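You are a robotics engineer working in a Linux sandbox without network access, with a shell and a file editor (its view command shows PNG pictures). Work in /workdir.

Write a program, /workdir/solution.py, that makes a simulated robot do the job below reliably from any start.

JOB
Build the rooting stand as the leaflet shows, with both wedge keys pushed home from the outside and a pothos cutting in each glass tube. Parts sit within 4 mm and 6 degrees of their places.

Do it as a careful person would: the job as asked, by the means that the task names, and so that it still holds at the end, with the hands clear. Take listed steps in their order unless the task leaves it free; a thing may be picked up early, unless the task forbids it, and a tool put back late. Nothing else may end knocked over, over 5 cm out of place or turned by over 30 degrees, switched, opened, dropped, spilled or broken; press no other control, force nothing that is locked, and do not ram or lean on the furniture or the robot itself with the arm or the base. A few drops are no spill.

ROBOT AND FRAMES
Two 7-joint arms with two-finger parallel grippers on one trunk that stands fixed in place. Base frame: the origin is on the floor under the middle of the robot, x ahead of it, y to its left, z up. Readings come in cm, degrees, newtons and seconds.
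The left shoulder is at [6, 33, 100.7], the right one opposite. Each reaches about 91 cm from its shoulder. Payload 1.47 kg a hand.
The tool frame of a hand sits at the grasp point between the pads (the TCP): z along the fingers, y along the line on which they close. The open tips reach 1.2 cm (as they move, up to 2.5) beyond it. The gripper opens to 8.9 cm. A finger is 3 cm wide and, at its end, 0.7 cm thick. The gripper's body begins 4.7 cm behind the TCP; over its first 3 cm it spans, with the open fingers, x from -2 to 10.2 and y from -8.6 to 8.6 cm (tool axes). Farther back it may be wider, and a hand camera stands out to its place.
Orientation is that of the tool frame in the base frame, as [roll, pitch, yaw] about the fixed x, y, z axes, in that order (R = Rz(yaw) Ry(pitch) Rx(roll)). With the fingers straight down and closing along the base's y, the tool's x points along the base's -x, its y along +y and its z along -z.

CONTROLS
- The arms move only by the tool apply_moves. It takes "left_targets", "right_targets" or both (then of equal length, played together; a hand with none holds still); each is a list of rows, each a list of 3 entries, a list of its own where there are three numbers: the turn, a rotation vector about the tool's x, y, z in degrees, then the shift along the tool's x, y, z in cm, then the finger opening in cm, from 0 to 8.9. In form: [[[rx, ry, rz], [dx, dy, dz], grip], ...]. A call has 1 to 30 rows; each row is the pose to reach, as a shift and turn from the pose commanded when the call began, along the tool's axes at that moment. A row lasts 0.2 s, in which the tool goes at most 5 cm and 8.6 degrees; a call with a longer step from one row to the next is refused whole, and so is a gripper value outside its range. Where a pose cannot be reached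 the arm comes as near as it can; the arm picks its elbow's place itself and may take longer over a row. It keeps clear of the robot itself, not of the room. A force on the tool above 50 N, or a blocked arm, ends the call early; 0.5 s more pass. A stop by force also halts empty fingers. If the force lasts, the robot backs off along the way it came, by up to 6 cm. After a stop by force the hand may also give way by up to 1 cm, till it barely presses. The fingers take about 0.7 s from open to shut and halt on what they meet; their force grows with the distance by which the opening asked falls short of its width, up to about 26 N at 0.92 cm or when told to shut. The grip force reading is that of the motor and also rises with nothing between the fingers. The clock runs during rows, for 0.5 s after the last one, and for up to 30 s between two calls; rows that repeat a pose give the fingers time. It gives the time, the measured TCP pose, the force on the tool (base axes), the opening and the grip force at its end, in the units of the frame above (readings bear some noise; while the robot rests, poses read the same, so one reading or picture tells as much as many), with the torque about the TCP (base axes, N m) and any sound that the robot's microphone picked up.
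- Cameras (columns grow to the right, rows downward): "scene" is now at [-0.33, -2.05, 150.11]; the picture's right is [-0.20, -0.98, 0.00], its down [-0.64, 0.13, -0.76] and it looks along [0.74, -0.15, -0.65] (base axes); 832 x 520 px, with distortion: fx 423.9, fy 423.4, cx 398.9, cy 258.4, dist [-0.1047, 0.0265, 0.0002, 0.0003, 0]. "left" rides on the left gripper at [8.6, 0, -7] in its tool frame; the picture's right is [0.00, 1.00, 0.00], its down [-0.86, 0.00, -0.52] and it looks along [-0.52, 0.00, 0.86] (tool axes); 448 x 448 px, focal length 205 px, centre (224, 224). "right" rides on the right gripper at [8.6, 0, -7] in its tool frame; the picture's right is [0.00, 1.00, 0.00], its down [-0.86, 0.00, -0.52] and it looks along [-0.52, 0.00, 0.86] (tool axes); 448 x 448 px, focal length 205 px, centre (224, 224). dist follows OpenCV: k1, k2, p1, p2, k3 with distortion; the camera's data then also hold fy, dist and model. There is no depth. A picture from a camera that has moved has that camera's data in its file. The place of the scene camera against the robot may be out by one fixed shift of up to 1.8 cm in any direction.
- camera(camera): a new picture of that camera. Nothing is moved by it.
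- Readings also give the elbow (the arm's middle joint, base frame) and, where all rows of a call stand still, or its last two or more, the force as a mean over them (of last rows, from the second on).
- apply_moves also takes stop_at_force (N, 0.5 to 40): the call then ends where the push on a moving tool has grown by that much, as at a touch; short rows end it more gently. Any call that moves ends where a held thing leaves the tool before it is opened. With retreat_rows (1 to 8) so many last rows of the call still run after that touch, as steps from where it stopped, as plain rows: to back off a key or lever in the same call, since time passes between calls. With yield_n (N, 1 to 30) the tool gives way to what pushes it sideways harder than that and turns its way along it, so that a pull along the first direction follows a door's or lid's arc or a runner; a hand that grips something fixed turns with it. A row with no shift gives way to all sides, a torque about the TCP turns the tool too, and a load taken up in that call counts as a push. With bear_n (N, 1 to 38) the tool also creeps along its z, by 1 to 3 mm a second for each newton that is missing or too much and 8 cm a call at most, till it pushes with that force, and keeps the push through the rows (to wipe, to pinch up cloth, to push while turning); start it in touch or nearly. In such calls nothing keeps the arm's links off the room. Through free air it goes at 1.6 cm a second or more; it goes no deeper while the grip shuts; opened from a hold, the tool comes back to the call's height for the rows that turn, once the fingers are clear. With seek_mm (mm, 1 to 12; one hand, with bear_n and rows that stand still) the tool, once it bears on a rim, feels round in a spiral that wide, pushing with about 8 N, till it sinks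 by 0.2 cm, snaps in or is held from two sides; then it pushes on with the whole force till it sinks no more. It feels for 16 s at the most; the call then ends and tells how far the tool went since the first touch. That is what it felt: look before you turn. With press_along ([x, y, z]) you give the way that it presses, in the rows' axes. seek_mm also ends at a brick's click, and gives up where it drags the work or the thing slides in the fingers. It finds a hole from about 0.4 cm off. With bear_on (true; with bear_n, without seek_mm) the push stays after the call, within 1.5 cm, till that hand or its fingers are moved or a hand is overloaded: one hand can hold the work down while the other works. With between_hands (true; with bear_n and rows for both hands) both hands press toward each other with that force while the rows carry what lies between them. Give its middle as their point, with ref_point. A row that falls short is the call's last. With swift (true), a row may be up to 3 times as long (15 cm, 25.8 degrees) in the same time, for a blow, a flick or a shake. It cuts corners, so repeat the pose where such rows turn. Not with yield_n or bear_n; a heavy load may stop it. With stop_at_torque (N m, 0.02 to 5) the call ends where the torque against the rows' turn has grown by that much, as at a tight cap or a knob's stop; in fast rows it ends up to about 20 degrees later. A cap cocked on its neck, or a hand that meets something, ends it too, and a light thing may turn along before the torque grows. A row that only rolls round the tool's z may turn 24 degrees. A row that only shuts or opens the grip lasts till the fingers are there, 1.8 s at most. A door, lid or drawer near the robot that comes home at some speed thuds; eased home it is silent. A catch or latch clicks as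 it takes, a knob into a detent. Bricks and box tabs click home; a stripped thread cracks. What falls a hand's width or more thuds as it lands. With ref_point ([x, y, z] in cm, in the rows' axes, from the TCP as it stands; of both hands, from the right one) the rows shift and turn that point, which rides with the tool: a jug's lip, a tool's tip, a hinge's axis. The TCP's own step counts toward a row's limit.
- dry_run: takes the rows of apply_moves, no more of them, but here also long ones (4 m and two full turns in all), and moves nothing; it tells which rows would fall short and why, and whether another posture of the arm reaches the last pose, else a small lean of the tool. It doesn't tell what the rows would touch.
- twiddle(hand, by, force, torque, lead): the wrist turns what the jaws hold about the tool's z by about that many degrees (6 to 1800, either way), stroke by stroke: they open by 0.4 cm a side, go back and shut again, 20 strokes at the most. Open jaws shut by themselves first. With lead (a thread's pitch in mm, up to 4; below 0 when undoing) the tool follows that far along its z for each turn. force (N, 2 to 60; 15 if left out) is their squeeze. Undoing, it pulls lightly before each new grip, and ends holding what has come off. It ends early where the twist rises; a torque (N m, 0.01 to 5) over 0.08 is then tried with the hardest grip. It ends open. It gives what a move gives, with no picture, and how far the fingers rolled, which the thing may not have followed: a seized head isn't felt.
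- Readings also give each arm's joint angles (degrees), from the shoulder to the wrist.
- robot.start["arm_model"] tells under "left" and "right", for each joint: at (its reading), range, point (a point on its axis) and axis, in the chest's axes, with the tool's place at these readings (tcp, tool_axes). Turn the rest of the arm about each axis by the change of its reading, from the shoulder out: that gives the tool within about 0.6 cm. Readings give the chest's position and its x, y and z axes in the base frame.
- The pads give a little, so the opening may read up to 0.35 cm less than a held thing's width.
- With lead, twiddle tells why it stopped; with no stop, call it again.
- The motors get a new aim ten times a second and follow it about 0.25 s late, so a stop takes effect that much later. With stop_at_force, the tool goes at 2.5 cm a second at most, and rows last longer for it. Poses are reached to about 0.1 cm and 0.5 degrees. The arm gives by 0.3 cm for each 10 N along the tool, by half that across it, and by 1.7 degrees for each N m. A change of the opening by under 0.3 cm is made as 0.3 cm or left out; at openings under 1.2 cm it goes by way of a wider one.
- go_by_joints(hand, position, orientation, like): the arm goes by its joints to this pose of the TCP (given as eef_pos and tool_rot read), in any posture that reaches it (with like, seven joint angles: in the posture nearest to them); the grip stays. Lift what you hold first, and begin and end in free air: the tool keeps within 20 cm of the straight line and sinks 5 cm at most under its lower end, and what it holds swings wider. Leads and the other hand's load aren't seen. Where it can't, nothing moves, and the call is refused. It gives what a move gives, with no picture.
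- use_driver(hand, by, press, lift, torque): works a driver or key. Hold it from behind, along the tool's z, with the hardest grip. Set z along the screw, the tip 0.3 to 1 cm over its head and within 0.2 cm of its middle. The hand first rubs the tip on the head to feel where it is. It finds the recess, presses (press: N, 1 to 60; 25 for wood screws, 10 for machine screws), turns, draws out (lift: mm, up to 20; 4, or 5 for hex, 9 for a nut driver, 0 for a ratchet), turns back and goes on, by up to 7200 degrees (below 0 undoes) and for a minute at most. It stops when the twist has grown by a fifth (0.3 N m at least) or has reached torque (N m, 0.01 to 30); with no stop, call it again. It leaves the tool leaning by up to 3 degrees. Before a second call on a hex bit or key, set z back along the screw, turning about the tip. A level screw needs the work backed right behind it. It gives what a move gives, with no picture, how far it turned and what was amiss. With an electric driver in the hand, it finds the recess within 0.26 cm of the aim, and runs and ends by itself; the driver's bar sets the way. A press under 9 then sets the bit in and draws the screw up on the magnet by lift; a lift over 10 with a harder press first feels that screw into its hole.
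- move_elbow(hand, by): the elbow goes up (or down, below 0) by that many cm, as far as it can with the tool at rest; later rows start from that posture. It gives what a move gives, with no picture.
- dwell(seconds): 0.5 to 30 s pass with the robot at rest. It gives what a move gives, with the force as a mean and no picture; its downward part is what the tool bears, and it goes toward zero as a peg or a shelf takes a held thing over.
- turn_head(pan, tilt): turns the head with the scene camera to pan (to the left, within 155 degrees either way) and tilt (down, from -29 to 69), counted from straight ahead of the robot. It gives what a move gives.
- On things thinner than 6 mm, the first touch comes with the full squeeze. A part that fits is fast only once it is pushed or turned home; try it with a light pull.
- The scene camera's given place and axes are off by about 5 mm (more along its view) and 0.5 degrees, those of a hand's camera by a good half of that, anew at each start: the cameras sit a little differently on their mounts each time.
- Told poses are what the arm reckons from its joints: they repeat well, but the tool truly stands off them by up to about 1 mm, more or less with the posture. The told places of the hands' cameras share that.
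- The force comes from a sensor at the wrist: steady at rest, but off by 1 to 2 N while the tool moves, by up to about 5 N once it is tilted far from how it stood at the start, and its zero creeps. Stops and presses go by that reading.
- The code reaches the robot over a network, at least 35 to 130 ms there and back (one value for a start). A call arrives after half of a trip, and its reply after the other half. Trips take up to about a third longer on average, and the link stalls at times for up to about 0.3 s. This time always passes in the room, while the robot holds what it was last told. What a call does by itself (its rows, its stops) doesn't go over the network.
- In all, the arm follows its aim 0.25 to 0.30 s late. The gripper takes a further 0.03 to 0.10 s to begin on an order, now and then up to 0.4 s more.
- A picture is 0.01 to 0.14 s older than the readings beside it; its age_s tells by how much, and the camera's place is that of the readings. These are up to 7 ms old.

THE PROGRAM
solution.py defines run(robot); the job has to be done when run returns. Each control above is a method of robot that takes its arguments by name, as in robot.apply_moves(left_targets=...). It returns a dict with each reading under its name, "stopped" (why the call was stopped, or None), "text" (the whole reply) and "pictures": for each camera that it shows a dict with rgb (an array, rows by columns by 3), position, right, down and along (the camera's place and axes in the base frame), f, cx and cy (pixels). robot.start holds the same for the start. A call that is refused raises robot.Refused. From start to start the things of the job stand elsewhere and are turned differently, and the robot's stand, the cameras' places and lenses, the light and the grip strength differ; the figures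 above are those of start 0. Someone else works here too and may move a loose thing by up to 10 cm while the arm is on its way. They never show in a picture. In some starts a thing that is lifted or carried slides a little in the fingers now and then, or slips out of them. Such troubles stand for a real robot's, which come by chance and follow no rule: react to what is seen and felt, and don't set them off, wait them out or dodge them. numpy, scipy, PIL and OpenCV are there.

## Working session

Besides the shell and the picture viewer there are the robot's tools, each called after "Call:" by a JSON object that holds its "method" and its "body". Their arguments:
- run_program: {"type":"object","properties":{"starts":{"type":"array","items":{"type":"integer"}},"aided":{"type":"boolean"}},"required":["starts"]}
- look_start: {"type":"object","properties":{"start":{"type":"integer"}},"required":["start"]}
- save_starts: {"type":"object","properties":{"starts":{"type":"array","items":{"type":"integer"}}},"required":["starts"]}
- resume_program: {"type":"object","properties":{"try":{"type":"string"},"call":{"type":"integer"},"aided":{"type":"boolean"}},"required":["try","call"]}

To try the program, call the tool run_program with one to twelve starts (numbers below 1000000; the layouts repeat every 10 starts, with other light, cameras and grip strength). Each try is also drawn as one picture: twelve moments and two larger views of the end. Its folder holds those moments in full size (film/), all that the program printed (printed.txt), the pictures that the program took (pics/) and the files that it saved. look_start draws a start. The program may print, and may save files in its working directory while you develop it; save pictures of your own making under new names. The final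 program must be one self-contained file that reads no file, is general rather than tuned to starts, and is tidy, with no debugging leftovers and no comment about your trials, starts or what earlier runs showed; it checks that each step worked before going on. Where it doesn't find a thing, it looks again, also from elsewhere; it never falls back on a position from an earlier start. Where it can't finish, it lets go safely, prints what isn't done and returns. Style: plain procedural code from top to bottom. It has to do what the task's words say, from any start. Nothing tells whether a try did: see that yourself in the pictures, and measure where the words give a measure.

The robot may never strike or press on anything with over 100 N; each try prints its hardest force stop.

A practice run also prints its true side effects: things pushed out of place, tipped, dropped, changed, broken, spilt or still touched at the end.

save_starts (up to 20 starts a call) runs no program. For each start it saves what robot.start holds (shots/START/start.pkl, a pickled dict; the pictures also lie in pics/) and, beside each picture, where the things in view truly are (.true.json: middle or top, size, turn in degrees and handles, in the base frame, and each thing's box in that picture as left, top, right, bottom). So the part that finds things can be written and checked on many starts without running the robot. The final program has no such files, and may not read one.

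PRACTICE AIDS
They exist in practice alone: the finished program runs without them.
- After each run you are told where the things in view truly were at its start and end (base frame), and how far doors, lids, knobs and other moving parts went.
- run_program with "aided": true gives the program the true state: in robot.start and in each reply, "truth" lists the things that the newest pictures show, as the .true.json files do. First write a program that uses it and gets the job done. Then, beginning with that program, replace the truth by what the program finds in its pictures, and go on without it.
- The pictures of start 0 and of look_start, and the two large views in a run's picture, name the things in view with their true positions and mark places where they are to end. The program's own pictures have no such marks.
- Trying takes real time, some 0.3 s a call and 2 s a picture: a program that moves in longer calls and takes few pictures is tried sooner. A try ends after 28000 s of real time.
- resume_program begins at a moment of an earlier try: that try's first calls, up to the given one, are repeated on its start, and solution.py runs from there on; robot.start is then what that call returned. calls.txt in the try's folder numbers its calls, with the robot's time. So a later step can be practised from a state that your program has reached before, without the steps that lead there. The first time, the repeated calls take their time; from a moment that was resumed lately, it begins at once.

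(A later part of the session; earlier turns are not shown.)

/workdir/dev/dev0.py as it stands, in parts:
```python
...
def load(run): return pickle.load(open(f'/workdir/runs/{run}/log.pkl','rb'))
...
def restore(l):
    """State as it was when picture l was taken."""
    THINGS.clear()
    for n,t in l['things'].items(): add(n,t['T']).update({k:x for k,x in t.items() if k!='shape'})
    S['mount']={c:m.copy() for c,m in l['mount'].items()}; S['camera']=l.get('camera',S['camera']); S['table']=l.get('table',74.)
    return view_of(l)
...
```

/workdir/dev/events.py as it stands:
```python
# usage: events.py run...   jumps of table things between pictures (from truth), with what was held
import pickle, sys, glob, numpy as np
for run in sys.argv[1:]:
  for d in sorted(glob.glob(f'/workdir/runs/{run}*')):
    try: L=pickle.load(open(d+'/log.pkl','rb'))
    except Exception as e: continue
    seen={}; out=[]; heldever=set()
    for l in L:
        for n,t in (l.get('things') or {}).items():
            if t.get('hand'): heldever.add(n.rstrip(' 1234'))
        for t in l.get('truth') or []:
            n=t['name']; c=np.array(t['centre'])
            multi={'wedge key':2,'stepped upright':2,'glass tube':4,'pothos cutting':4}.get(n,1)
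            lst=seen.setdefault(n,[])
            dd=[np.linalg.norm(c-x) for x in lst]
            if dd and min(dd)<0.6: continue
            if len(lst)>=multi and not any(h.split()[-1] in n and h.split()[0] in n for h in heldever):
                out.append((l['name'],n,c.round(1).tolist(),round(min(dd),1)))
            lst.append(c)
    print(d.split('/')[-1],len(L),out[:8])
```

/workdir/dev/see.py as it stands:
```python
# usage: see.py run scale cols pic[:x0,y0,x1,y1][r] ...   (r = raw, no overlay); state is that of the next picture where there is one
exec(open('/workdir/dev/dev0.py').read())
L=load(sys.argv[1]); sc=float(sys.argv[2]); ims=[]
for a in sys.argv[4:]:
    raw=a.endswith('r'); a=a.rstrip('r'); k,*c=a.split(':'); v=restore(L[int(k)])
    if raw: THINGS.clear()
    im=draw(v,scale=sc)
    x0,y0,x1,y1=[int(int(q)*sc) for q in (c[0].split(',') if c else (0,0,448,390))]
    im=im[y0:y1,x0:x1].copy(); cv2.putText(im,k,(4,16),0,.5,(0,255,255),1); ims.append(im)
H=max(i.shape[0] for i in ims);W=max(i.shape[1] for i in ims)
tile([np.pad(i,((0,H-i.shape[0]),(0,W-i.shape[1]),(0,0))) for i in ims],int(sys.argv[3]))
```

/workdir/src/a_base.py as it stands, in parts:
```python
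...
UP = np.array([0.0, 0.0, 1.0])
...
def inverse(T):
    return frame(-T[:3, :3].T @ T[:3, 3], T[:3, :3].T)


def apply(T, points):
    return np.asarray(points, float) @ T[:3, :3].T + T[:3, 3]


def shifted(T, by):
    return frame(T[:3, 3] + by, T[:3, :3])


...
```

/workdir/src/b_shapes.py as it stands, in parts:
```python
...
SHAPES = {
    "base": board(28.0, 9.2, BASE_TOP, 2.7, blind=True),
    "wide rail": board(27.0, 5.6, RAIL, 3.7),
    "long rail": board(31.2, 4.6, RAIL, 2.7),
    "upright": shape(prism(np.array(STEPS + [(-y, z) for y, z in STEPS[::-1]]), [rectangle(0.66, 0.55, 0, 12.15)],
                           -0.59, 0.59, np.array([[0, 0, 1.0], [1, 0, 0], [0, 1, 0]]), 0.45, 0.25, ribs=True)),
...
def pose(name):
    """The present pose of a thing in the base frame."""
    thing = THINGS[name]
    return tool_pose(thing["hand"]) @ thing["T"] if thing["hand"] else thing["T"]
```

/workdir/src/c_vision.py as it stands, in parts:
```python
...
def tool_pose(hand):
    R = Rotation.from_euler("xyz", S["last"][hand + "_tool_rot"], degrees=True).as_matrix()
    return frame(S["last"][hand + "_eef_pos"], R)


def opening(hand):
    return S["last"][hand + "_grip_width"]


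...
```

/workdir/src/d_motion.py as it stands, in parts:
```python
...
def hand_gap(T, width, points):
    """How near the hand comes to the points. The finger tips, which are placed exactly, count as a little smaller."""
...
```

```bash
cd /workdir && for s in 42 46 48; do echo == $s; sed -n '/option upright/,$p' runs/014_start$s/dbg.txt | head -24 | cut -c1-230; done; python3 dev/events.py 014
```

```text
== 42
   option upright 1 left az -0 tilt 40 worth 0.71 cost 0.40
#66   97.4 move l [46.48 20.76 97.90] e [-0.10 -0.09 0.03] [-0.1 -0.2 0.0] F [0.0 1.0 0.0] [-0.10 -0.02 -0.12] w 4.36  elb 127  
#67  101.7 travel l [64.18 28.37 97.90] e [0.07 -0.00 0.05] [-0.1 -0.1 -0.0] F [0.0 0.6 -0.2] [-0.05 -0.03 -0.06] w 4.36 [9 2 -6 130 -14 7 16] elb 129  
#68  103.1 move l [64.18 28.37 92.85] e [0.01 0.06 0.00] [-0.1 0.0 -0.0] F [-0.3 1.0 0.0] [-0.08 -0.04 -0.09] w 4.36  elb 128  
#69  103.1 pic left 018
   there? upright 1 0.83 0.82 51 1 [ 0.02  0.01 -0.02] 0.14
#70  104.3 grip l 3.0 -> 2.96 0.1 [-0.2 0.7 -0.2] 
#71  105.6 move l [67.75 28.35 88.62] e [0.01 0.02 0.03] [-0.1 0.0 -0.3] F [-0.1 0.3 -0.7] [-0.02 -0.08 -0.04] w 2.96  elb 126  
#72  107.5 move l [69.68 28.35 86.32] e [-0.02 0.00 -0.01] [-0.1 0.0 -0.3] F [-0.1 0.5 -0.4] [-0.05 -0.06 -0.06] w 2.96  elb 124  
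#73  107.5 pic left 019
   there? upright 1 0.69 0.56 45 1 [-0.07 -0.03 -0.05] -0.30
#74  108.9 grip l 0.0 -> 1.2 27.8 [0.0 0.8 0.3] 
#75  110.2 move l [69.67 28.40 88.86] e [-0.05 0.00 -0.03] [-0.1 0.1 0.0] F [0.1 0.7 -1.0] [-0.06 -0.05 -0.08] w 1.2  elb 126  
#76  110.2 pic left 020
   held upright 1 [0.63 0.54 0.48 0.43 0.56 0.59 0.59 0.45] 35 [-0.08 0.07 -0.12] [0.09 -0.02 -0.02]
#77  115.0 move l [67.23 -5.78 89.89] e [0.02 -0.04 0.31] [0.5 -0.5 0.1] F [-0.6 1.9 3.1] [0.29 -0.12 0.01] w 1.72  elb 121  
#78  115.0 pic left 021
   there? base 0.46 0.23 186 17 [ 0.11 -1.32 -0.  ] 0.75
#80  123.0 move l [47.00 36.00 102.73] e [-0.04 -0.02 0.03] [0.0 -0.1 0.1] F [-0.3 0.3 -0.6] [-0.01 -0.04 -0.03] w 1.2  elb 124  
#81  123.9 grip r 8.9 -> 8.88 0.0 [-0.4 0.2 -0.8] 
#82  125.4 move r [53.27 -29.96 98.22] e [0.03 -0.03 -0.02] [-0.1 0.1 -0.1] F [-0.1 0.7 -0.8] [-0.08 -0.10 -0.06] w 8.88  elb 130  
#83  125.4 pic right 022
#84  127.0 travel r [62.39 -20.93 98.22] e [0.01 0.03 0.01] [0.2 -0.1 0.1] F [-0.6 0.1 -0.7] [0.01 -0.14 -0.03] w 8.88 [5 2 7 125 4 22 -6] elb 129  
#85  127.0 pic right 023
== 46
   option upright 1 left az 3 tilt 40 worth 0.71 cost 0.40
#66   95.1 move l [47.77 17.68 98.35] e [-0.15 -0.12 0.01] [0.0 0.0 0.0] F [-0.1 0.2 -0.1] [-0.02 -0.05 0.04] w 4.35  elb 126  
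#67   99.0 travel l [64.95 25.96 98.35] e [0.04 -0.02 0.01] [-0.0 0.2 -0.0] F [-0.3 0.1 0.0] [-0.01 -0.06 0.04] w 4.35 [13 4 -7 126 -28 12 35] elb 129  
#68  100.2 move l [64.95 25.96 93.30] e [-0.00 -0.01 0.02] [0.1 0.2 -0.1] F [-0.4 0.2 0.2] [-0.02 -0.06 0.04] w 4.35  elb 128  
#69  100.2 pic left 018
   there? upright 1 0.56 0.13 51 17 [0.01 0.03 0.  ] 0.79
#70  101.7 grip l 3.0 -> 2.96 0.1 [-0.2 0.0 0.2] 
#71  102.9 move l [68.53 26.15 89.03] e [-0.04 -0.05 0.02] [0.0 -0.1 0.1] F [-0.4 -0.2 0.2] [-0.02 -0.05 0.03] w 2.96  elb 126  
#72  104.7 move l [70.46 26.30 86.73] e [-0.01 0.02 0.03] [0.0 -0.1 0.1] F [-0.4 -0.1 0.4] [-0.02 -0.03 0.04] w 2.96  elb 124  
#73  104.7 pic left 019
   there? upright 1 0.23 0.09 38 17 [ 0.42 -0.6   0.01] -0.22
#74  106.5 move l [65.01 25.90 93.24] e [-0.09 -0.07 -0.03] [0.0 -0.1 0.1] F [0.0 0.1 -0.3] [0.00 -0.04 0.04] w 2.96  elb 128  
   option upright 1 left az 4 tilt 40 worth 0.71 cost 0.40
#75  107.3 move l [65.01 25.89 93.24] e [0.00 -0.00 -0.01] [0.0 -0.1 0.1] F [-0.5 0.3 -0.1] [-0.03 -0.09 0.02] w 2.96  elb 128  
#76  107.3 pic left 020
   there? upright 1 0.50 0.18 51 17 [0.55 0.53 0.  ] -1.41
#77  109.0 grip l 8.9 -> 8.84 0.1 [-0.4 0.2 0.0] 
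#78  110.7 move l [54.10 27.95 96.66] e [-0.05 -0.05 -0.05] [-0.3 -0.2 -0.2] F [-0.3 0.3 0.1] [-0.04 -0.05 0.02] w 8.84  elb 130  
#79  110.7 pic left 021
#80  111.6 move l [54.10 27.95 98.29] e [-0.06 -0.03 0.06] [-0.3 -0.2 -0.1] F [-0.2 0.2 0.1] [-0.02 -0.04 0.02] w 8.84  elb 130  
#81  113.7 travel l [59.22 6.96 97.66] e [-0.03 0.16 -0.02] [0.2 -0.0 0.0] F [-0.5 0.2 0.3] [0.00 -0.05 0.03] w 8.84 [22 6 5 121 -16 24 25] elb 129  
#82  113.7 pic left 022
#83  116.5 travel l [64.83 23.72 98.29] e [-0.04 -0.08 -0.01] [0.1 0.1 0.0] F [-0.3 0.0 0.0] [0.01 -0.05 0.02] w 8.84 [22 11 -7 109 -33 44 71] elb 128  
#84  117.5 move l [64.83 23.72 95.66] e [-0.01 0.01 0.02] [0.1 0.1 0.0] F [-0.4 0.0 0.0] [0.01 -0.07 0.02] w 8.87  elb 128  
== 48
   option upright 1 left az 2 tilt 40 worth 0.71 cost 0.40
#88  121.3 move l [46.03 17.36 98.02] e [-0.01 -0.08 0.03] [-0.1 -0.1 -0.0] F [0.9 0.5 -0.7] [-0.09 -0.02 -0.06] w 4.36  elb 125  
#89  125.4 travel l [66.44 29.26 98.02] e [0.03 0.05 0.01] [-0.2 0.2 0.1] F [0.7 0.6 -0.7] [-0.11 -0.02 -0.07] w 4.36 [6 6 -4 125 -17 9 21] elb 129  
#90  126.7 move l [66.44 29.26 92.97] e [0.02 0.00 0.01] [-0.2 0.2 0.1] F [0.8 0.3 -0.5] [-0.07 0.00 -0.03] w 4.36  elb 128  
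#91  126.7 pic left 024
   there? upright 1 0.60 0.20 51 17 [ 0.03 -0.04 -0.02] 0.62
#92  128.1 grip l 3.0 -> 2.96 0.0 [0.6 0.4 -0.7] 
#93  129.3 move l [70.04 29.32 88.77] e [-0.07 0.01 0.00] [-0.1 -0.0 -0.1] F [0.6 0.1 -0.4] [-0.07 -0.03 -0.04] w 2.96  elb 125  
#94  131.2 move l [71.96 29.41 86.47] e [-0.00 0.04 0.00] [-0.1 -0.1 0.0] F [0.4 0.3 -0.3] [-0.10 -0.02 -0.06] w 2.96  elb 124  
#95  131.2 pic left 025
   there? upright 1 0.28 0.06 44 17 [ 0.51 -0.1   0.01] -0.99
#96  133.1 move l [66.51 29.14 92.98] e [-0.05 -0.03 -0.02] [-0.1 -0.1 -0.1] F [0.9 0.4 -0.7] [-0.08 0.00 -0.05] w 2.96  elb 128  
   option upright 1 left az 3 tilt 40 worth 0.71 cost 0.40
#97  133.9 move l [66.51 29.14 93.00] e [-0.02 -0.03 -0.05] [-0.1 -0.1 -0.1] F [0.7 0.2 -0.7] [-0.05 -0.02 -0.02] w 2.96  elb 128  
#98  133.9 pic left 026
   there? upright 1 0.46 0.14 51 17 [ 0.61  0.64 -0.04] -1.63
#99  135.8 grip l 8.9 -> 8.84 0.1 [1.0 0.4 -0.7] 
#100  137.0 move l [66.51 29.14 98.05] e [-0.06 0.02 -0.03] [-0.2 -0.0 -0.0] F [0.7 0.4 -1.0] [-0.09 -0.03 -0.05] w 8.84  elb 129  
#101  138.3 travel l [54.25 27.95 98.05] e [-0.03 -0.01 0.06] [0.2 -0.4 -0.1] F [0.7 0.4 -0.2] [-0.08 0.05 -0.04] w 8.84 [5 -15 1 143 -9 21 14] elb 130  
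#102  139.2 move l [54.25 27.95 96.45] e [0.02 -0.05 0.00] [0.1 -0.2 -0.0] F [0.4 0.4 -0.6] [-0.07 -0.01 -0.04] w 8.84  elb 130  
#103  139.2 pic left 027
#104  140.0 move l [54.25 27.95 98.05] e [-0.04 -0.02 0.01] [0.1 -0.2 -0.0] F [0.5 0.5 -0.4] [-0.10 0.01 -0.06] w 8.84  elb 130  
#105  141.5 travel l [59.36 6.92 97.45] e [-0.01 -0.10 -0.04] [-0.1 0.0 0.1] F [0.3 0.7 -0.3] [-0.12 -0.01 -0.07] w 8.84 [28 6 -1 120 -15 24 24] elb 129  
#106  141.5 pic left 028
014_start42 25 [('021', 'stand base', [70.3, 3.0, 75.2], np.float64(1.9))]
014_start46 72 [('013', 'stand base', [70.6, 2.6, 75.2], np.float64(4.7)), ('013', 'stepped upright', [71.8, 27.8, 81.7], np.float64(1.4)), ('019', 'stepped upright', [72.1, 32.6, 81.7], np.float64(0.8)), ('019', 'stepped upright', [72.7, 28.7, 81.8], np.float64(1.3)), ('019', 'slotted block', [72.3, 29.8, 74.9], np.float64(0.8)), ('025', 'stepped upright', [73.1, 29.2, 81.9], np.float64(0.6)), ('027', 'stepped upright', [72.6, 33.1, 81.7], np.float64(0.7)), ('027', 'slotted block', [72.8, 30.3, 74.9], np.float64(0.7))]
014_start47 95 []
014_start48 76 [('014', 'long rail', [84.2, 7.6, 74.7], np.float64(5.5)), ('019', 'stepped upright', [73.4, 30.8, 81.7], np.float64(1.4)), ('025', 'stepped upright', [74.0, 35.6, 81.7], np.float64(0.9)), ('025', 'stepped upright', [74.4, 31.7, 81.8], np.float64(1.3)), ('025', 'slotted block', [74.0, 32.8, 74.9], np.float64(0.8)), ('031', 'stepped upright', [74.5, 36.0, 81.7], np.float64(0.6)), ('031', 'stepped upright', [75.0, 32.2, 81.8], np.float64(0.8)), ('031', 'slotted block', [74.5, 33.3, 74.9], np.float64(0.7))]
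014_start49 99 []
014_start51 100 []
014_start54 104 [('027', 'wide rail', [58.3, -2.1, 74.7], np.float64(8.7))]
```

```bash
cd /workdir && cat > dev/tr.py <<'EOF'
# usage: tr.py run first last name...   truth per picture
import pickle, sys
L=pickle.load(open(f'/workdir/runs/{sys.argv[1]}/log.pkl','rb'))
for l in L[int(sys.argv[2]):int(sys.argv[3])+1]:
    print(l['name'],l['cam'][0],'t=%.0f'%l['read']['time'],' | '.join('%s %s %.0f%s'%(t['name'].split()[-1],[round(x,1) for x in t['centre']],t['yaw'],''.join(' %s=%s'%(k,v) for k,v in t.items() if k in('tilt','lean','tipped'))) for t in l['truth'] or [] if any(a in t['name'] for a in sys.argv[4:])))
EOF
python3 dev/tr.py 014_start46 8 19 upright block base; python3 dev/tr.py 014_start48 10 25 upright block long;  python3 dev/tr.py 014_start42 16 21 upright block base; python3 -c "
import pickle;L=pickle.load(open('/workdir/runs/014_start46/log.pkl','rb'));print([t for t in L[18]['truth'] if 'upright' in t['name']])"
```

```text
008 l t=55 base [71.2, 7.3, 75.2] -87 tilt=0 | upright [71.6, 32.0, 81.7] -86 tilt=0 | upright [71.9, 26.4, 81.7] -86 tilt=0
009 l t=59 base [71.2, 7.3, 75.2] -87 tilt=0 | upright [71.6, 32.0, 81.7] -86 tilt=0 | upright [71.9, 26.4, 81.7] -86 tilt=0
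010 l t=62 base [71.2, 7.3, 75.2] -87 tilt=0 | upright [71.6, 32.0, 81.7] -86 tilt=0 | upright [71.9, 26.4, 81.7] -86 tilt=0
011 l t=64 base [71.2, 7.3, 75.2] -87 tilt=0 | upright [71.6, 32.0, 81.7] -86 tilt=0 | upright [71.9, 26.4, 81.7] -86 tilt=0
012 l t=69 base [71.2, 7.3, 75.2] -87 tilt=0 | upright [71.6, 32.0, 81.7] -86 tilt=0 | upright [71.9, 26.4, 81.7] -86 tilt=0
013 l t=76 base [70.6, 2.6, 75.2] -86 tilt=0 | upright [71.6, 32.0, 81.7] -86 tilt=0 | upright [71.8, 27.8, 81.7] -86 tilt=12 | block [71.7, 29.2, 74.9] -86 tilt=0
014 l t=80 base [70.6, 2.6, 75.2] -86 tilt=0 | upright [71.6, 32.0, 81.7] -86 tilt=0 | upright [71.8, 27.8, 81.7] -86 tilt=12 | block [71.7, 29.2, 74.9] -86 tilt=0
015 l t=83 base [70.6, 2.6, 75.2] -86 tilt=0 | upright [71.6, 32.0, 81.7] -86 tilt=0 | upright [71.8, 27.8, 81.7] -86 tilt=12 | block [71.7, 29.2, 74.9] -86 tilt=0
016 l t=88 base [70.6, 2.6, 75.2] -86 tilt=0 | upright [71.6, 32.0, 81.7] -86 tilt=0 | upright [71.8, 27.8, 81.7] -86 tilt=12 | block [71.7, 29.2, 74.9] -86 tilt=0
017 l t=93 base [70.6, 2.6, 75.2] -86 tilt=0 | upright [71.6, 32.0, 81.7] -86 tilt=0 | upright [71.8, 27.8, 81.7] -86 tilt=12 | block [71.7, 29.2, 74.9] -86 tilt=0
018 l t=100 base [70.6, 2.6, 75.2] -86 tilt=0 | upright [71.6, 32.0, 81.7] -86 tilt=0 | upright [71.8, 27.8, 81.7] -86 tilt=12 | block [71.7, 29.2, 74.9] -86 tilt=0
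019 l t=105 base [70.6, 2.6, 75.2] -86 tilt=0 | upright [72.1, 32.6, 81.7] -87 tilt=0 | upright [72.7, 28.7, 81.8] -87 tilt=15 | block [72.3, 29.8, 74.9] -87 tilt=0
010 l t=62 upright [73.3, 35.0, 81.7] -88 tilt=0 | upright [73.5, 29.4, 81.7] -88 tilt=0 | rail [80.7, 3.3, 74.7] -89 tilt=0
011 l t=64 upright [73.3, 35.0, 81.7] -88 tilt=0 | upright [73.5, 29.4, 81.7] -88 tilt=0 | rail [80.7, 3.3, 74.7] -89 tilt=0
012 l t=69 upright [73.3, 35.0, 81.7] -88 tilt=0 | upright [73.5, 29.4, 81.7] -88 tilt=0 | rail [80.7, 3.3, 74.7] -89 tilt=0
013 l t=76 upright [73.3, 35.0, 81.7] -88 tilt=0 | upright [73.5, 29.4, 81.7] -88 tilt=0 | rail [80.7, 3.3, 74.7] -89 tilt=0 | block [73.4, 32.2, 74.9] -88 tilt=0
014 l t=80 upright [73.3, 35.0, 81.7] -88 tilt=0 | upright [73.5, 29.4, 81.7] -88 tilt=0 | rail [84.2, 7.6, 74.7] -89 tilt=0 | block [73.4, 32.2, 74.9] -88 tilt=0
015 l t=83 upright [73.3, 35.0, 81.7] -88 tilt=0 | upright [73.5, 29.4, 81.7] -88 tilt=0 | rail [84.2, 7.6, 74.7] -89 tilt=0 | block [73.4, 32.2, 74.9] -88 tilt=0
016 l t=90 upright [73.3, 35.0, 81.7] -88 tilt=0 | upright [73.5, 29.4, 81.7] -88 tilt=0 | rail [84.2, 7.6, 74.7] -89 tilt=0 | block [73.4, 32.2, 74.9] -88 tilt=0
017 l t=93 upright [73.3, 35.0, 81.7] -88 tilt=0 | upright [73.5, 29.4, 81.7] -88 tilt=0 | rail [84.2, 7.6, 74.7] -89 tilt=0
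018 l t=97 upright [73.3, 35.0, 81.7] -88 tilt=0 | upright [73.5, 29.4, 81.7] -88 tilt=0 | rail [84.2, 7.6, 74.7] -89 tilt=0 | block [73.4, 32.2, 74.9] -88 tilt=0
019 l t=102 upright [73.3, 35.0, 81.7] -88 tilt=0 | upright [73.4, 30.8, 81.7] -88 tilt=12 | rail [84.2, 7.6, 74.7] -89 tilt=0 | block [73.4, 32.2, 74.9] -88 tilt=0
020 l t=106 upright [73.3, 35.0, 81.7] -88 tilt=0 | upright [73.4, 30.8, 81.7] -88 tilt=12 | rail [84.2, 7.6, 74.7] -89 tilt=0 | block [73.4, 32.2, 74.9] -88 tilt=0
021 l t=109 upright [73.3, 35.0, 81.7] -88 tilt=0 | upright [73.4, 30.8, 81.7] -88 tilt=12 | rail [84.1, 7.6, 77.1] -89 tilt=0 | block [73.4, 32.2, 74.9] -88 tilt=0
022 l t=114 upright [73.3, 35.0, 81.7] -88 tilt=0 | upright [73.4, 30.8, 81.7] -88 tilt=12 | rail [52.2, 3.9, 76.5] -87 tilt=0 | block [73.4, 32.2, 74.9] -88 tilt=0
023 l t=119 upright [73.3, 35.0, 81.7] -88 tilt=0 | upright [73.4, 30.8, 81.7] -88 tilt=12 | rail [52.2, 3.9, 74.7] -87 tilt=0
024 l t=127 upright [73.3, 35.0, 81.7] -88 tilt=0 | upright [73.4, 30.8, 81.7] -88 tilt=12 | rail [52.2, 3.9, 74.7] -87 tilt=0 | block [73.4, 32.2, 74.9] -88 tilt=0
025 l t=131 upright [74.0, 35.6, 81.7] -89 tilt=0 | upright [74.4, 31.7, 81.8] -89 tilt=14 | rail [52.2, 3.9, 74.7] -87 tilt=0 | block [74.0, 32.8, 74.9] -89 tilt=0
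016 l t=90 base [70.3, 4.9, 75.2] -99 tilt=0 | upright [71.3, 33.9, 81.7] -91 tilt=0 | upright [71.2, 28.3, 81.7] -91 tilt=0 | block [71.2, 31.1, 74.9] -91 tilt=0
017 l t=95 base [70.3, 4.9, 75.2] -99 tilt=0 | upright [71.3, 33.9, 81.7] -91 tilt=0 | upright [71.2, 28.3, 81.7] -91 tilt=0 | block [71.2, 31.1, 74.9] -91 tilt=0
018 l t=103 base [70.3, 4.9, 75.2] -99 tilt=0 | upright [71.3, 33.9, 81.7] -91 tilt=0 | upright [71.2, 28.3, 81.7] -91 tilt=0 | block [71.2, 31.1, 74.9] -91 tilt=0
019 l t=108 base [70.3, 4.9, 75.2] -99 tilt=0 | upright [71.3, 33.9, 81.7] -91 tilt=0 | upright [71.2, 28.3, 81.7] -91 tilt=0 | block [71.2, 31.1, 74.9] -91 tilt=0
020 l t=110 base [70.3, 4.9, 75.2] -99 tilt=0 | upright [71.3, 33.9, 81.7] -90 tilt=0 | upright [71.3, 28.3, 81.9] -90 tilt=1 | block [71.2, 31.1, 74.9] -90 tilt=0
021 l t=115 base [70.3, 3.0, 75.2] -98 tilt=0 | upright [71.8, 26.5, 81.7] -98 tilt=0 | upright [71.1, -3.2, 83.4] -78 tilt=30
[{'name': 'stepped upright', 'centre': [71.6, 32.0, 81.7], 'size': [1.2, 5.2, 14.9], 'yaw': -86.0, 'tilt': 0, 'foot_top_z': [74.3, 89.2]}, {'name': 'stepped upright', 'centre': [71.8, 27.8, 81.7], 'size': [1.2, 5.2, 14.9], 'yaw': -86.0, 'tilt': 12, 'foot_top_z': [74.3, 89.1]}]
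```

```bash
cd /workdir && python3 dev/see.py 014_start46 1.5 3 18r 19r 20r && sed -n '/pic left 010/,/pic left 014/p' runs/014_start46/dbg.txt | cut -c1-150
```

```text
#40   61.8 pic left 010
   held wide rail [0.90 0.84 0.82 0.06 0.13 0.06 0.07 0.06] 272 [-0.03 -0.01 -0.00] [-0.02 0.04 0.18]
#41   63.6 move l [62.23 4.38 78.73] e [0.01 0.03 0.03] [0.0 -0.0 -0.0] F [-0.2 0.0 -1.1] [0.00 -0.02 0.01] w 5.59  elb 119  
#42   63.6 pic left 011
   held wide rail [0.93 0.86 0.84 0.16 0.11 0.06 0.03 0.06] 262 [0.00 0.00 0.00] [-0.02 0.05 0.02]
#43   64.5 move l [62.23 4.37 77.33] e [0.02 0.02 0.03] [-0.0 -0.1 0.0] F [0.0 -0.1 -0.7] [0.03 0.01 0.00] w 5.59  elb 119  
#44   66.5 move l [62.23 4.37 76.63] e [-0.00 0.02 0.21] [-0.1 -0.1 -0.0] F [-0.1 0.0 0.4] [-0.16 -0.03 0.05] w 5.59 [23 42 2 92 11 42 -71] elb 118 st
#45   67.6 grip l 6.3 -> 6.32 0.1 [-1.3 -0.1 -0.3] 
#46   69.2 move l [62.17 5.60 83.73] e [-0.02 0.06 -0.05] [0.0 0.0 0.0] F [-0.6 0.1 -0.1] [0.01 -0.08 0.01] w 6.32  elb 121  
#47   69.2 pic left 012
   there? wide rail 0.90 0.90 276 1 [0.01 0.   0.06] -0.05
   option long rail left az -1 tilt 45 worth 1.15 cost 0.05
#48   71.1 move l [62.17 5.60 98.35] e [0.02 -0.01 -0.04] [0.0 0.0 0.0] F [-0.3 -0.2 -0.1] [0.03 -0.05 0.00] w 6.32  elb 124  
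#49   74.0 travel l [76.50 17.96 98.35] e [0.02 0.03 0.01] [0.0 0.3 0.0] F [-0.3 0.1 0.1] [0.00 -0.06 0.04] w 6.32 [20 26 -10 100 -22 12 32] elb 124  
#50   76.0 move l [76.50 17.96 82.20] e [-0.01 -0.08 0.01] [0.0 0.1 -0.1] F [-0.2 -0.2 0.1] [0.02 -0.03 0.07] w 6.32  elb 118  
#51   76.0 pic left 013
   there? long rail 0.94 0.94 189 1 [-0.09  0.    0.13] -0.04
#52   77.3 grip l 4.35 -> 4.32 0.0 [-0.1 0.0 0.0] 
#53   78.3 move l [79.25 17.92 79.36] e [0.05 0.03 0.02] [0.0 0.1 0.1] F [0.0 0.4 0.2] [-0.04 -0.03 0.02] w 4.32  elb 114  
#54   80.1 move l [81.37 17.89 77.23] e [0.05 -0.02 0.03] [0.0 0.1 0.1] F [-0.2 0.1 0.2] [-0.01 -0.04 0.04] w 4.32  elb 111  
#55   80.1 pic left 014
```

View /workdir/view/m.png

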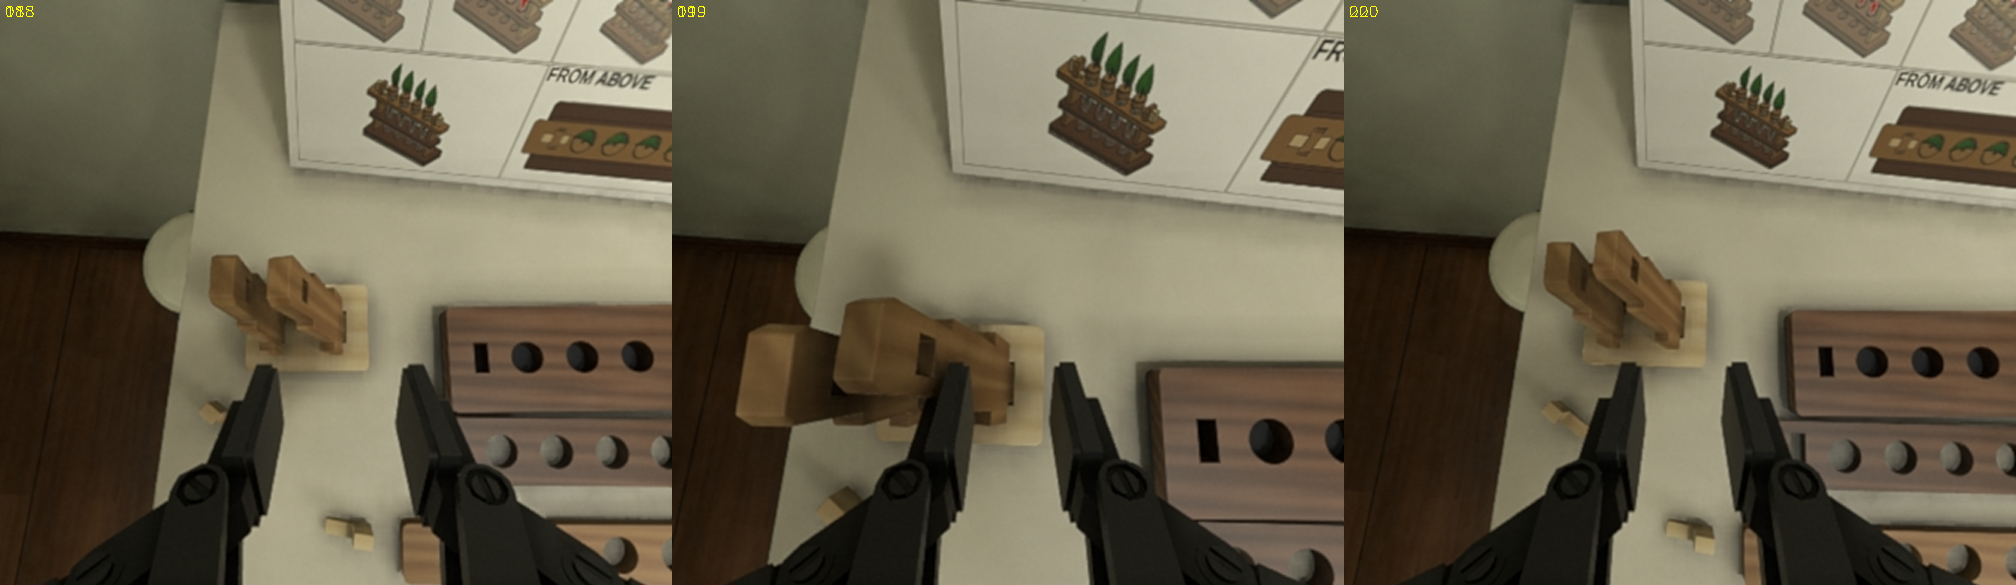

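```bash
cd /workdir && python3 dev/see.py 014_start42 3 3 19:110,150,340,390 20:110,150,340,390 20:110,150,340,390r
```

```text
(no output)
```

View /workdir/view/m.png

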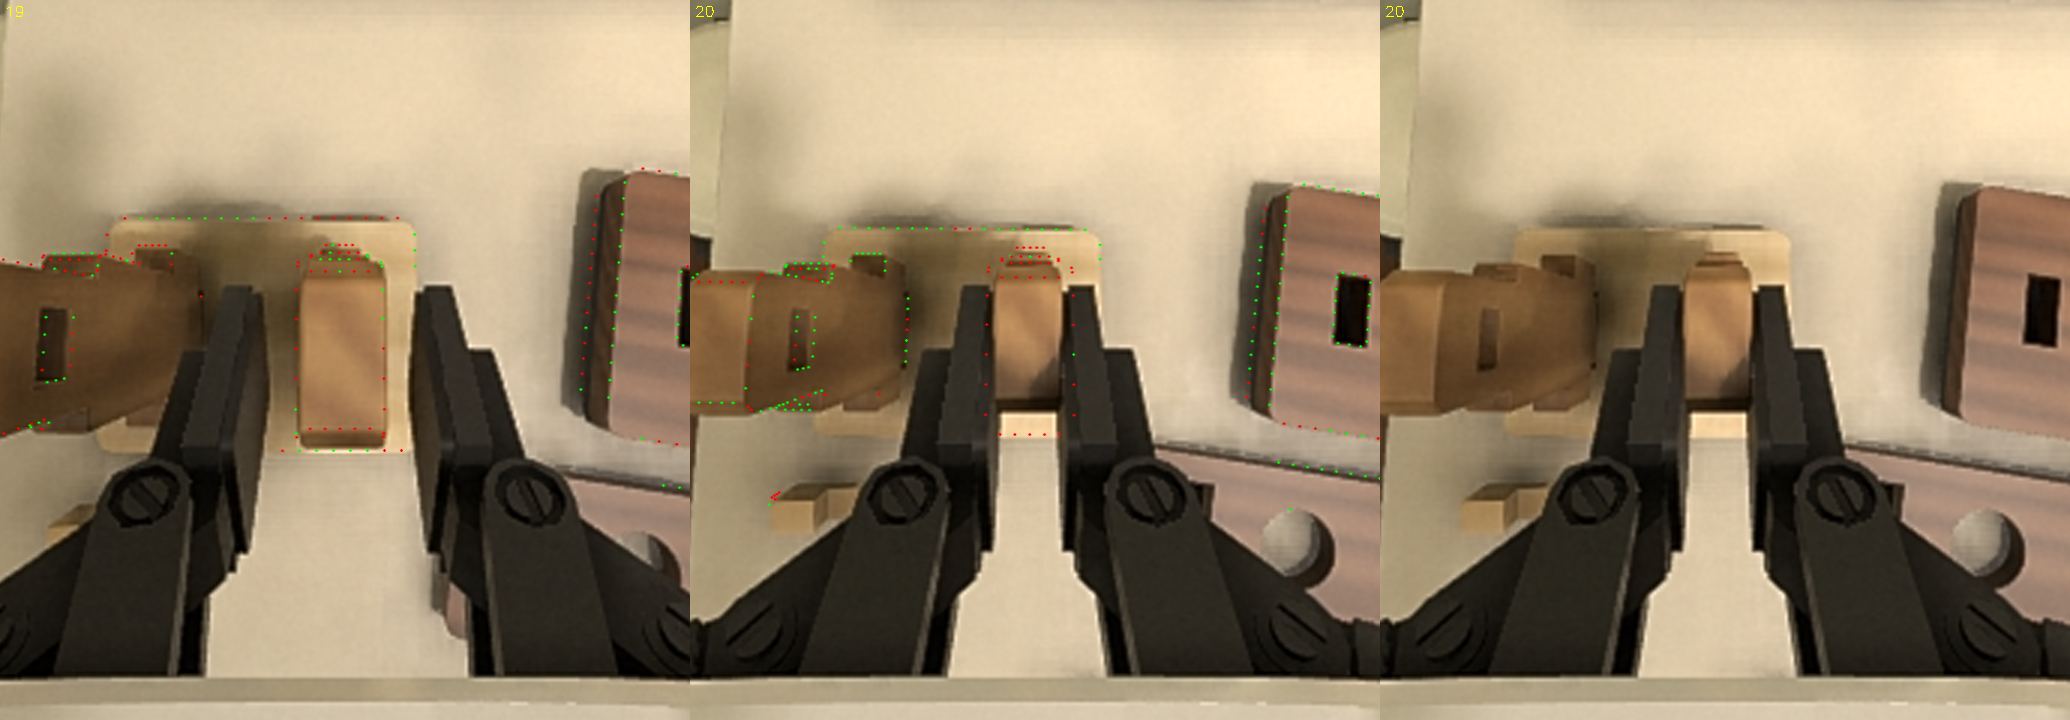

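```bash
cd /workdir && cat > dev/t5.py <<'EOF'
exec(open('/workdir/dev/dev0.py').read())
for run,k in (('014_start46',13),('014_start48',19),('014_start48',13),('014_start47',13),('014_start42',13),('014_start49',13),('014_start51',13),('013_start40',13),('013_start43',13),('013_start44',13),('013_start45',13)):
    L=load(run); v=restore(L[k]); T=tool_pose('left'); w=opening('left')
    pts=apply(pose('upright 1'),SHAPES['upright']['points']); 
    if pose('upright 2')[1,3]<pose('upright 1')[1,3]: pts=apply(pose('upright 2'),SHAPES['upright']['points'])
    loc=apply(inverse(T),pts); top=loc[np.argmin(abs(loc[:,1]))]
    print(run,k,T[:3,3].round(1),w,[round(hand_gap(shifted(T,h*UP),w,pts),1) for h in (0,3,6,9,12)], 'y %.1f'%abs(top[1]), 'x',loc[:,0].min().round(1),loc[:,0].max().round(1),'z',loc[:,2].min().round(1),loc[:,2].max().round(1))
EOF
python3 dev/t5.py; ls runs/014_start46/film | head -20; python3 dev/tr.py 014_start54 22 30 wide;  sed -n '/pic left 026/,/pic left 037/p' runs/014_start54/dbg.txt | grep -E "pic|there|option|held" | cut -c1-130
```

```text
014_start46 13 [76.5 17.9 82.2] 6.32 [0.4, 0.4, 0.6, 3.1, 5.5] y 7.6 x -9.6 2.5 z -9.1 3.2
014_start48 19 [78.5 21.4 81.9] 8.88 [0.0, 0.0, 0.6, 2.7, 5.1] y 7.7 x -9.8 2.4 z -9.1 3.0
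014_start48 13 [75.  17.  81.8] 6.33 [4.5, 4.5, 4.6, 5.5, 7.6] y 11.8 x -7.3 4.9 z -6.8 5.4
014_start47 13 [65.  27.  93.3] 4.36 [4.9, 7.1, 9.3, 11.8, np.float64(34.2)] y 0.0 x -7.7 3.7 z 6.9 19.8
014_start42 13 [75.5 17.8 81.8] 6.32 [2.6, 2.6, 2.6, 3.9, 6.5] y 10.0 x -9.3 2.9 z -8.8 3.3
014_start49 13 [76.2 11.8 81.9] 6.32 [8.2, 8.3, 8.7, 9.6, 10.9] y 14.9 x -6.6 5.6 z -6.2 6.1
014_start51 13 [66.4 29.8 93. ] 4.39 [4.9, 7.1, 9.3, 11.8, np.float64(34.2)] y 0.0 x -7.7 3.7 z 6.9 19.8
013_start40 13 [74.4 15.3 82. ] 6.33 [3.0, 3.1, 3.1, 4.4, 6.8] y 10.3 x -8.4 3.8 z -7.7 4.5
013_start43 13 [75.4 19.  82. ] 6.32 [1.8, 2.0, 2.1, 3.6, 6.3] y 8.9 x -8.5 3.8 z -7.9 4.3
013_start44 13 [64.5 29.5 93.1] 4.36 [4.9, 7.1, 9.3, 11.8, np.float64(34.2)] y 0.1 x -7.7 3.7 z 6.9 19.9
013_start45 13 [ 47.  36. 103.] 6.36 [np.float64(33.8), np.float64(36.8), np.float64(39.8), np.float64(42.8), np.float64(45.8)] y 8.4 x 3.4 13.5 z 23.1 37.1
00_0s.png
01_17s.png
02_42s.png
03_61s.png
04_80s.png
05_99s.png
06_125s.png
07_146s.png
08_174s.png
09_206s.png
10_256s.png
11_290s.png
022 l t=126 rail [58.1, 6.6, 74.7] -86 tilt=0
023 l t=129 rail [58.1, 6.6, 74.7] -86 tilt=0
024 l t=133 rail [58.1, 6.6, 74.7] -86 tilt=0
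025 l t=143 rail [58.1, 6.6, 74.7] -86 tilt=0
026 l t=150 rail [58.1, 6.6, 74.7] -86 tilt=0
027 l t=157 rail [58.3, -2.1, 74.7] -87 tilt=0
028 l t=164 rail [58.3, -2.1, 74.7] -87 tilt=0
029 l t=168 rail [58.3, -2.1, 74.7] -87 tilt=0
030 l t=172 rail [58.3, -2.1, 74.7] -87 tilt=0
#103  149.6 pic left 026
   there? wide rail 0.91 0.91 250 1 [0.01 0.02 0.05] 0.03
   option wide rail left az -86 tilt 20 worth 0.24 cost 0.20
#109  156.7 pic left 027
   there? wide rail 0.28 0.12 288 17 [-0.4   0.82  0.03] -0.92
#114  164.1 pic left 028
#118  167.8 pic left 029
#122  171.9 pic left 030
   option wide rail left az -87 tilt 20 worth 0.02 cost 0.20
#126  179.8 pic left 031
   there? wide rail 0.91 0.91 287 1 [0.06 0.04 0.06] 0.08
#130  184.3 pic left 032
   there? wide rail 0.93 0.93 215 1 [-0.05 -0.03  0.03] 0.02
#133  187.6 pic left 033
   held wide rail [0.94 0.88 0.86 0.17 0.23 0.16 0.13 0.14] 250 [-0.04 0.00 -0.03] [-0.02 -0.02 0.02]
#135  191.3 pic left 034
   there? base 0.71 0.73 54 1 [ 0.08 -0.06 -0.05] -0.15
   held wide rail [0.95 0.89 0.87 0.24 0.21 0.12 0.09 0.12] 249 [-0.00 0.00 0.00] [0.03 -0.01 0.01]
#145  209.6 pic left 035
   there? base 0.84 0.84 152 1 [-0.03 -0.03 -0.  ] -0.02
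   option long rail left az -87 tilt 25 worth 0.95 cost 0.25
#149  215.9 pic left 036
   there? long rail 0.94 0.94 270 1 [ 0.04 -0.02  0.04] 0.02
#153  220.2 pic left 037
```

```bash
cd /workdir && grep -B16 -A14 "TROUBLE the key" runs/014_start54/dbg.txt | sed -E 's/ e \[[^]]*\] \[[^]]*\]//' | cut -c1-140; grep -h -E "gap key|grip . 0 -> 2\.[6-9]" runs/014_start{47,49,51}/dbg.txt | cut -c1-120;  grep -B8 -A3 "TROUBLE" runs/014_start51/dbg.txt | cut -c1-200; grep -B3 -A3 "TROUBLE the upr" runs/014_start54/dbg.txt | head -3;  grep -h "held upright" runs/014_start54/dbg.txt
```

```text
#239  356.9 move l [71.27 18.83 98.88] F [0.4 -0.4 -0.1] [0.05 0.05 -0.01] w 2.63  elb 117  
#240  359.7 travel l [72.31 15.52 98.88] F [0.0 -0.5 -0.3] [0.06 -0.03 0.02] w 2.63 [17 32 -2 75 -0 59 6] elb 122  
#241  360.9 move l [72.31 15.52 95.32] F [-0.6 -0.6 0.5] [0.07 -0.08 0.04] w 2.63  elb 122  
#242  362.1 grip l 6.0 -> 6.05 0.1 [-0.2 -0.5 -0.2] 
#243  362.1 pic left 058
   there? base 0.76 0.77 60 1 [0.02 0.04 0.13] 0.10
      gap key 1 [0.26 0.43 0.79 0.38 0.27 0.20 0.33 0.31] 67 [0.84 0.09 0.00]
#244  363.6 grip l 5.25 -> 5.26 0.0 [-0.4 -0.5 -0.1] 
#245  366.3 move l [73.67 15.37 90.52] F [-0.2 -0.1 0.0] [0.00 -0.03 0.01] w 5.26  elb 120  
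#246  367.4 grip l 3.92 -> 3.92 0.0 [-0.1 -0.1 0.1] 
#247  368.7 grip l 0 -> 1.22 28.0 [0.0 -2.9 -0.4] 
#248  369.8 grip l 2.12 -> 2.12 0.0 [0.1 -0.6 0.0] 
#249  371.3 move l [72.39 15.57 95.35] F [-0.1 -0.4 -0.4] [0.04 -0.03 0.01] w 2.12  elb 122  
#250  371.3 pic left 059
   there? base 0.78 0.78 59 1 [-0.06  0.02  0.1 ] 0.06
      gap key 1 [0.27 0.31 0.63 0.31 0.42 0.35 0.39 0.23] 56 [0.73 0.06 0.00]
TROUBLE the key 1 is not home
#251  372.5 move l [72.33 15.63 95.31] F [-0.4 0.0 -0.4] [-0.01 -0.08 0.00] w 2.12  elb 122  
#252  373.8 grip l 6.0 -> 6.05 0.1 [-0.5 -0.1 -0.3] 
#253  373.8 pic left 060
   there? base 0.75 0.75 59 1 [ 0.04 -0.02  0.07] 0.10
      gap key 1 [0.46 0.79 0.84 0.47 0.28 0.18 0.33 0.25] 64 [0.71 0.04 -0.00]
#254  375.2 grip l 5.0 -> 5.04 0.1 [-0.5 0.0 -0.5] 
#255  377.9 move l [73.63 15.42 90.46] F [-0.2 -0.3 -0.3] [0.03 -0.05 0.02] w 5.04  elb 120  
#256  379.4 grip l 3.79 -> 3.85 0.0 [-0.3 -0.4 -0.1] 
#257  385.1 grip l 0 -> 2.74 28.0 [-0.2 -0.9 -0.2] 
#258  386.2 grip l 3.64 -> 3.6 0.1 [-0.2 -0.1 -0.4] 
#259  387.5 move l [72.35 15.62 95.29] F [-0.5 0.1 -0.3] [-0.01 -0.07 0.00] w 3.6  elb 122  
#260  387.5 pic left 061
   there? base 0.72 0.72 59 1 [-0.01 -0.    0.04] 0.13
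      gap key 1 [0.83 0.53 0.24 0.08 0.51 0.40 0.19 0.20] 45 [0.03 0.07 0.00]
      gap key 2 [0.28 0.39 0.86 0.86 0.40 0.34 0.40 0.40] 65 [1.01 -0.08 -0.00]
#187  257.7 grip r 0 -> 2.72 22.5 [0.8 0.5 0.4] 
      gap key 2 [0.88 0.55 0.33 0.35 0.36 0.34 0.22 0.24] 45 [0.02 -0.08 0.00]
      gap key 1 [0.32 0.41 0.81 0.81 0.38 0.29 0.43 0.52] 72 [0.91 0.04 -0.00]
#220  306.2 grip l 0 -> 2.76 23.1 [-0.3 -0.7 -0.1] 
      gap key 1 [0.71 0.58 0.32 0.34 0.39 0.12 0.12 0.29] 47 [0.03 0.08 0.00]
      gap key 2 [0.23 0.48 0.89 0.89 0.45 0.46 0.40 0.38] 66 [1.15 -0.04 0.00]
#197  284.3 grip r 0 -> 2.73 27.5 [0.6 0.7 0.2] 
      gap key 2 [0.90 0.56 0.33 0.38 0.56 0.31 0.35 0.31] 46 [0.04 -0.08 0.00]
      gap key 1 [0.17 0.33 0.88 0.88 0.45 0.42 0.51 0.45] 64 [0.96 0.06 -0.00]
#230  335.2 grip l 0 -> 2.73 27.8 [0.5 -0.4 0.2] 
      gap key 1 [0.89 0.50 0.47 0.38 0.57 0.30 0.24 0.29] 44 [0.02 0.08 -0.00]
      gap key 2 [0.31 0.45 0.59 0.87 0.50 0.31 0.39 0.35] 63 [1.25 -0.12 0.00]
#210  311.0 grip r 0 -> 2.72 20.4 [-0.4 0.8 -0.2] 
      gap key 2 [0.83 0.47 0.28 0.29 0.45 0.22 0.42 0.26] 42 [0.02 -0.12 0.00]
      gap key 1 [0.22 0.33 0.85 0.85 0.41 0.37 0.31 0.28] 60 [1.09 -0.01 -0.00]
#243  364.3 grip l 0 -> 2.72 20.7 [-0.9 -0.5 0.6] 
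      gap key 1 [0.74 0.54 0.36 0.13 0.28 0.28 0.20 0.21] 43 [0.03 0.08 0.00]
   there? key 2 0.71 0.74 68 1 [-0.03  0.    0.  ] -1.21
#162  239.7 grip r 0.0 -> 1.2 21.7 [-0.5 -0.2 -0.2] 
#163  241.2 move r [56.04 0.71 79.25] e [-0.04 -0.00 -0.04] [-0.1 0.1 -0.0] F [-0.6 -0.3 -0.7] [0.03 -0.07 0.00] w 1.2  elb 120  
#164  241.2 pic right 040
   held key 2 [0.76 0.64 0.41 0.29 0.28 0.23 0.12 0.19] 60 [0.19 -0.00 -0.21] [0.00 0.00 0.00]
#165  243.3 move r [69.19 -15.52 91.07] e [-13.22 16.20 0.05] [0.0 0.0 1.0] F [-0.6 -0.1 -0.6] [0.00 -0.09 0.00] w 0.0 [32 28 3 88 -2 64 -53] elb 124 stopped in row 7 (right hand): the held thing left
#166  244.6 grip r 2.6 -> 2.6 0.1 [-0.6 -0.1 -0.2] 
#167  246.2 move r [55.98 0.69 98.12] e [-0.00 0.01 0.00] [0.1 -0.1 0.0] F [-0.5 -0.1 -0.4] [0.01 -0.08 0.01] w 2.6  elb 124  
TROUBLE the key 2 slipped out of the fingers
#168  248.5 travel r [47.00 -36.00 102.93] e [-0.01 -0.04 0.02] [0.3 0.1 -0.1] F [-0.5 -0.1 -0.3] [0.01 -0.05 0.02] w 2.6 [-1 -35 -4 150 0 34 -5] elb 127  
#169  249.8 grip l 8.9 -> 8.88 0.0 [-1.1 -0.8 0.8] 
#170  251.3 travel l [54.34 28.07 98.91] e [0.05 -0.01 -0.01] [-0.1 0.1 0.1] F [-0.7 -0.7 0.7] [0.09 -0.04 0.05] w 8.88 [5 -15 1 142 -8 23 13] elb 130  
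#79  118.1 move l [71.63 34.39 88.72] e [0.01 -0.07 0.06] [0.1 0.1 0.0] F [-0.3 -0.4 1.7] [0.06 0.04 0.01] w 1.19  elb 122  
#80  119.2 grip l 3.0 -> 3.02 0.0 [0.1 -0.2 0.2] 
#81  121.1 move l [70.15 34.53 97.09] e [-0.03 0.00 0.01] [0.1 -0.0 0.0] F [0.1 -0.4 0.0] [0.06 0.02 0.00] w 3.02  elb 124  
   held upright 1 [0.71 0.60 0.68 0.53 0.27 0.21 0.34 0.34] 39 [0.00 -0.01 0.00] [0.08 0.01 -0.02]
   held upright 1 [0.73 0.66 0.47 0.47 0.40 0.33 0.23 0.16] 43 [0.01 0.02 -0.10] [0.06 0.01 0.01]
   held upright 2 [0.54 0.46 0.47 0.55 0.66 0.66 0.44 0.50] 60 [-0.01 0.03 -1.74] [0.07 -0.00 -0.00]
   held upright 2 [0.72 0.65 0.57 0.41 0.37 0.27 0.41 0.38] 51 [-0.01 0.02 -0.04] [0.02 0.02 -0.01]
   held upright 2 [0.76 0.67 0.60 0.46 0.35 0.29 0.41 0.33] 52 [0.00 -0.00 0.00] [0.01 -0.01 -0.00]
```

```bash
cd /workdir && python3 dev/tr.py 014_start51 39 46 key; sed -n '/TROUBLE the key/,/touch key/p' runs/014_start51/dbg.txt | grep -E "pic|there|option|held" | cut -c1-130; grep -n "left the tool" runs/*/dbg.txt | sed -E 's/ F \[.*stopped/ stopped/' | cut -c1-330; grep -h "#165" runs/014_start51/dbg.txt | cut -c150-
```

```text
039 r t=238 key [56.1, 2.9, 75.2] -92 tilt=0 | key [63.0, 28.8, 75.2] 106 tilt=0
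040 r t=241 key [56.1, 2.9, 77.7] -91 tilt=0 | key [63.0, 28.8, 75.2] 106 tilt=0
041 l t=252 key [56.1, 4.2, 75.2] -92 tilt=0 | key [63.0, 28.8, 75.2] 106 tilt=0
042 l t=256 key [56.1, 4.2, 75.2] -92 tilt=0 | key [63.0, 28.8, 75.2] 106 tilt=0
043 l t=261 key [56.1, 4.2, 75.2] -92 tilt=0 | key [63.0, 28.8, 75.2] 106 tilt=0
044 r t=271 key [56.1, 4.2, 75.2] -92 tilt=0 | key [63.0, 28.8, 75.2] 106 tilt=0
045 r t=274 key [56.1, 4.2, 75.2] -92 tilt=0 | key [63.0, 28.8, 75.2] 106 tilt=0
046 r t=277 key [56.2, 4.2, 77.7] -91 tilt=0 | key [63.0, 28.8, 75.2] 106 tilt=0
#172  252.1 pic left 041
#176  255.5 pic left 042
#180  261.1 pic left 043
   option key 2 right az 89 tilt 0 worth 0.24 cost 0.00
   option key 2 right az 89 tilt 0 worth 0.24 cost 0.00
   option key 2 right az 89 tilt 0 worth 0.24 cost 0.00
   option key 2 right az 89 tilt 0 worth 0.24 cost 0.00
#185  270.6 pic right 044
   there? key 2 0.83 0.83 64 1 [ 0.09  0.05 -0.01] -1.07
#189  274.5 pic right 045
   there? key 2 0.74 0.74 68 1 [-0.06 -0.01 -0.  ] -0.04
#192  277.2 pic right 046
   held key 2 [0.61 0.62 0.36 0.28 0.30 0.15 0.15 0.13] 60 [0.17 0.01 -0.24] [-0.00 1.41 0.01]
#194  282.3 pic right 047
   there? base 0.64 0.65 52 17 [-0.04  0.07  0.1 ] 0.21
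   held key 2 [0.51 0.57 0.32 0.24 0.23 0.29 -0.01 -0.01] 28 [-0.17 0.03 0.08] [0.01 2.15 -0.02]
#196  284.1 pic right 048
   there? base 0.60 0.60 43 17 [ 0.01 -0.01  0.16] -0.17
runs/007_start31/dbg.txt:131:#98  135.7 move l [69.39 14.00 91.01] e [-0.30 0.77 -1.94] [0.6 1.7 0.0] stopped in row 1 (left hand): the held thing left the tool; the commanded pose is now the measured one 
runs/009_start32/dbg.txt:196:#146  202.0 move l [65.40 5.04 93.69] e [-13.40 2.18 -6.69] [-0.2 -0.3 9.0] stopped in row 5 (left hand): the held thing left the tool; the commanded pose is now the measured one 
runs/012_start32/dbg.txt:204:#148  424.4 move r [65.57 -16.33 92.21] e [0.03 -0.08 0.00] [-0.0 0.0 -0.0] stopped in row 4 (right hand): the held thing left the tool; the commanded pose is now the measured one 
runs/014_start51/dbg.txt:224:#165  243.3 move r [69.19 -15.52 91.07] e [-13.22 16.20 0.05] [0.0 0.0 1.0] stopped in row 7 (right hand): the held thing left the tool; the commanded pose is now the measured one 
 stopped in row 7 (right hand): the held thing left the tool; the commanded pose is now the measured one 
```

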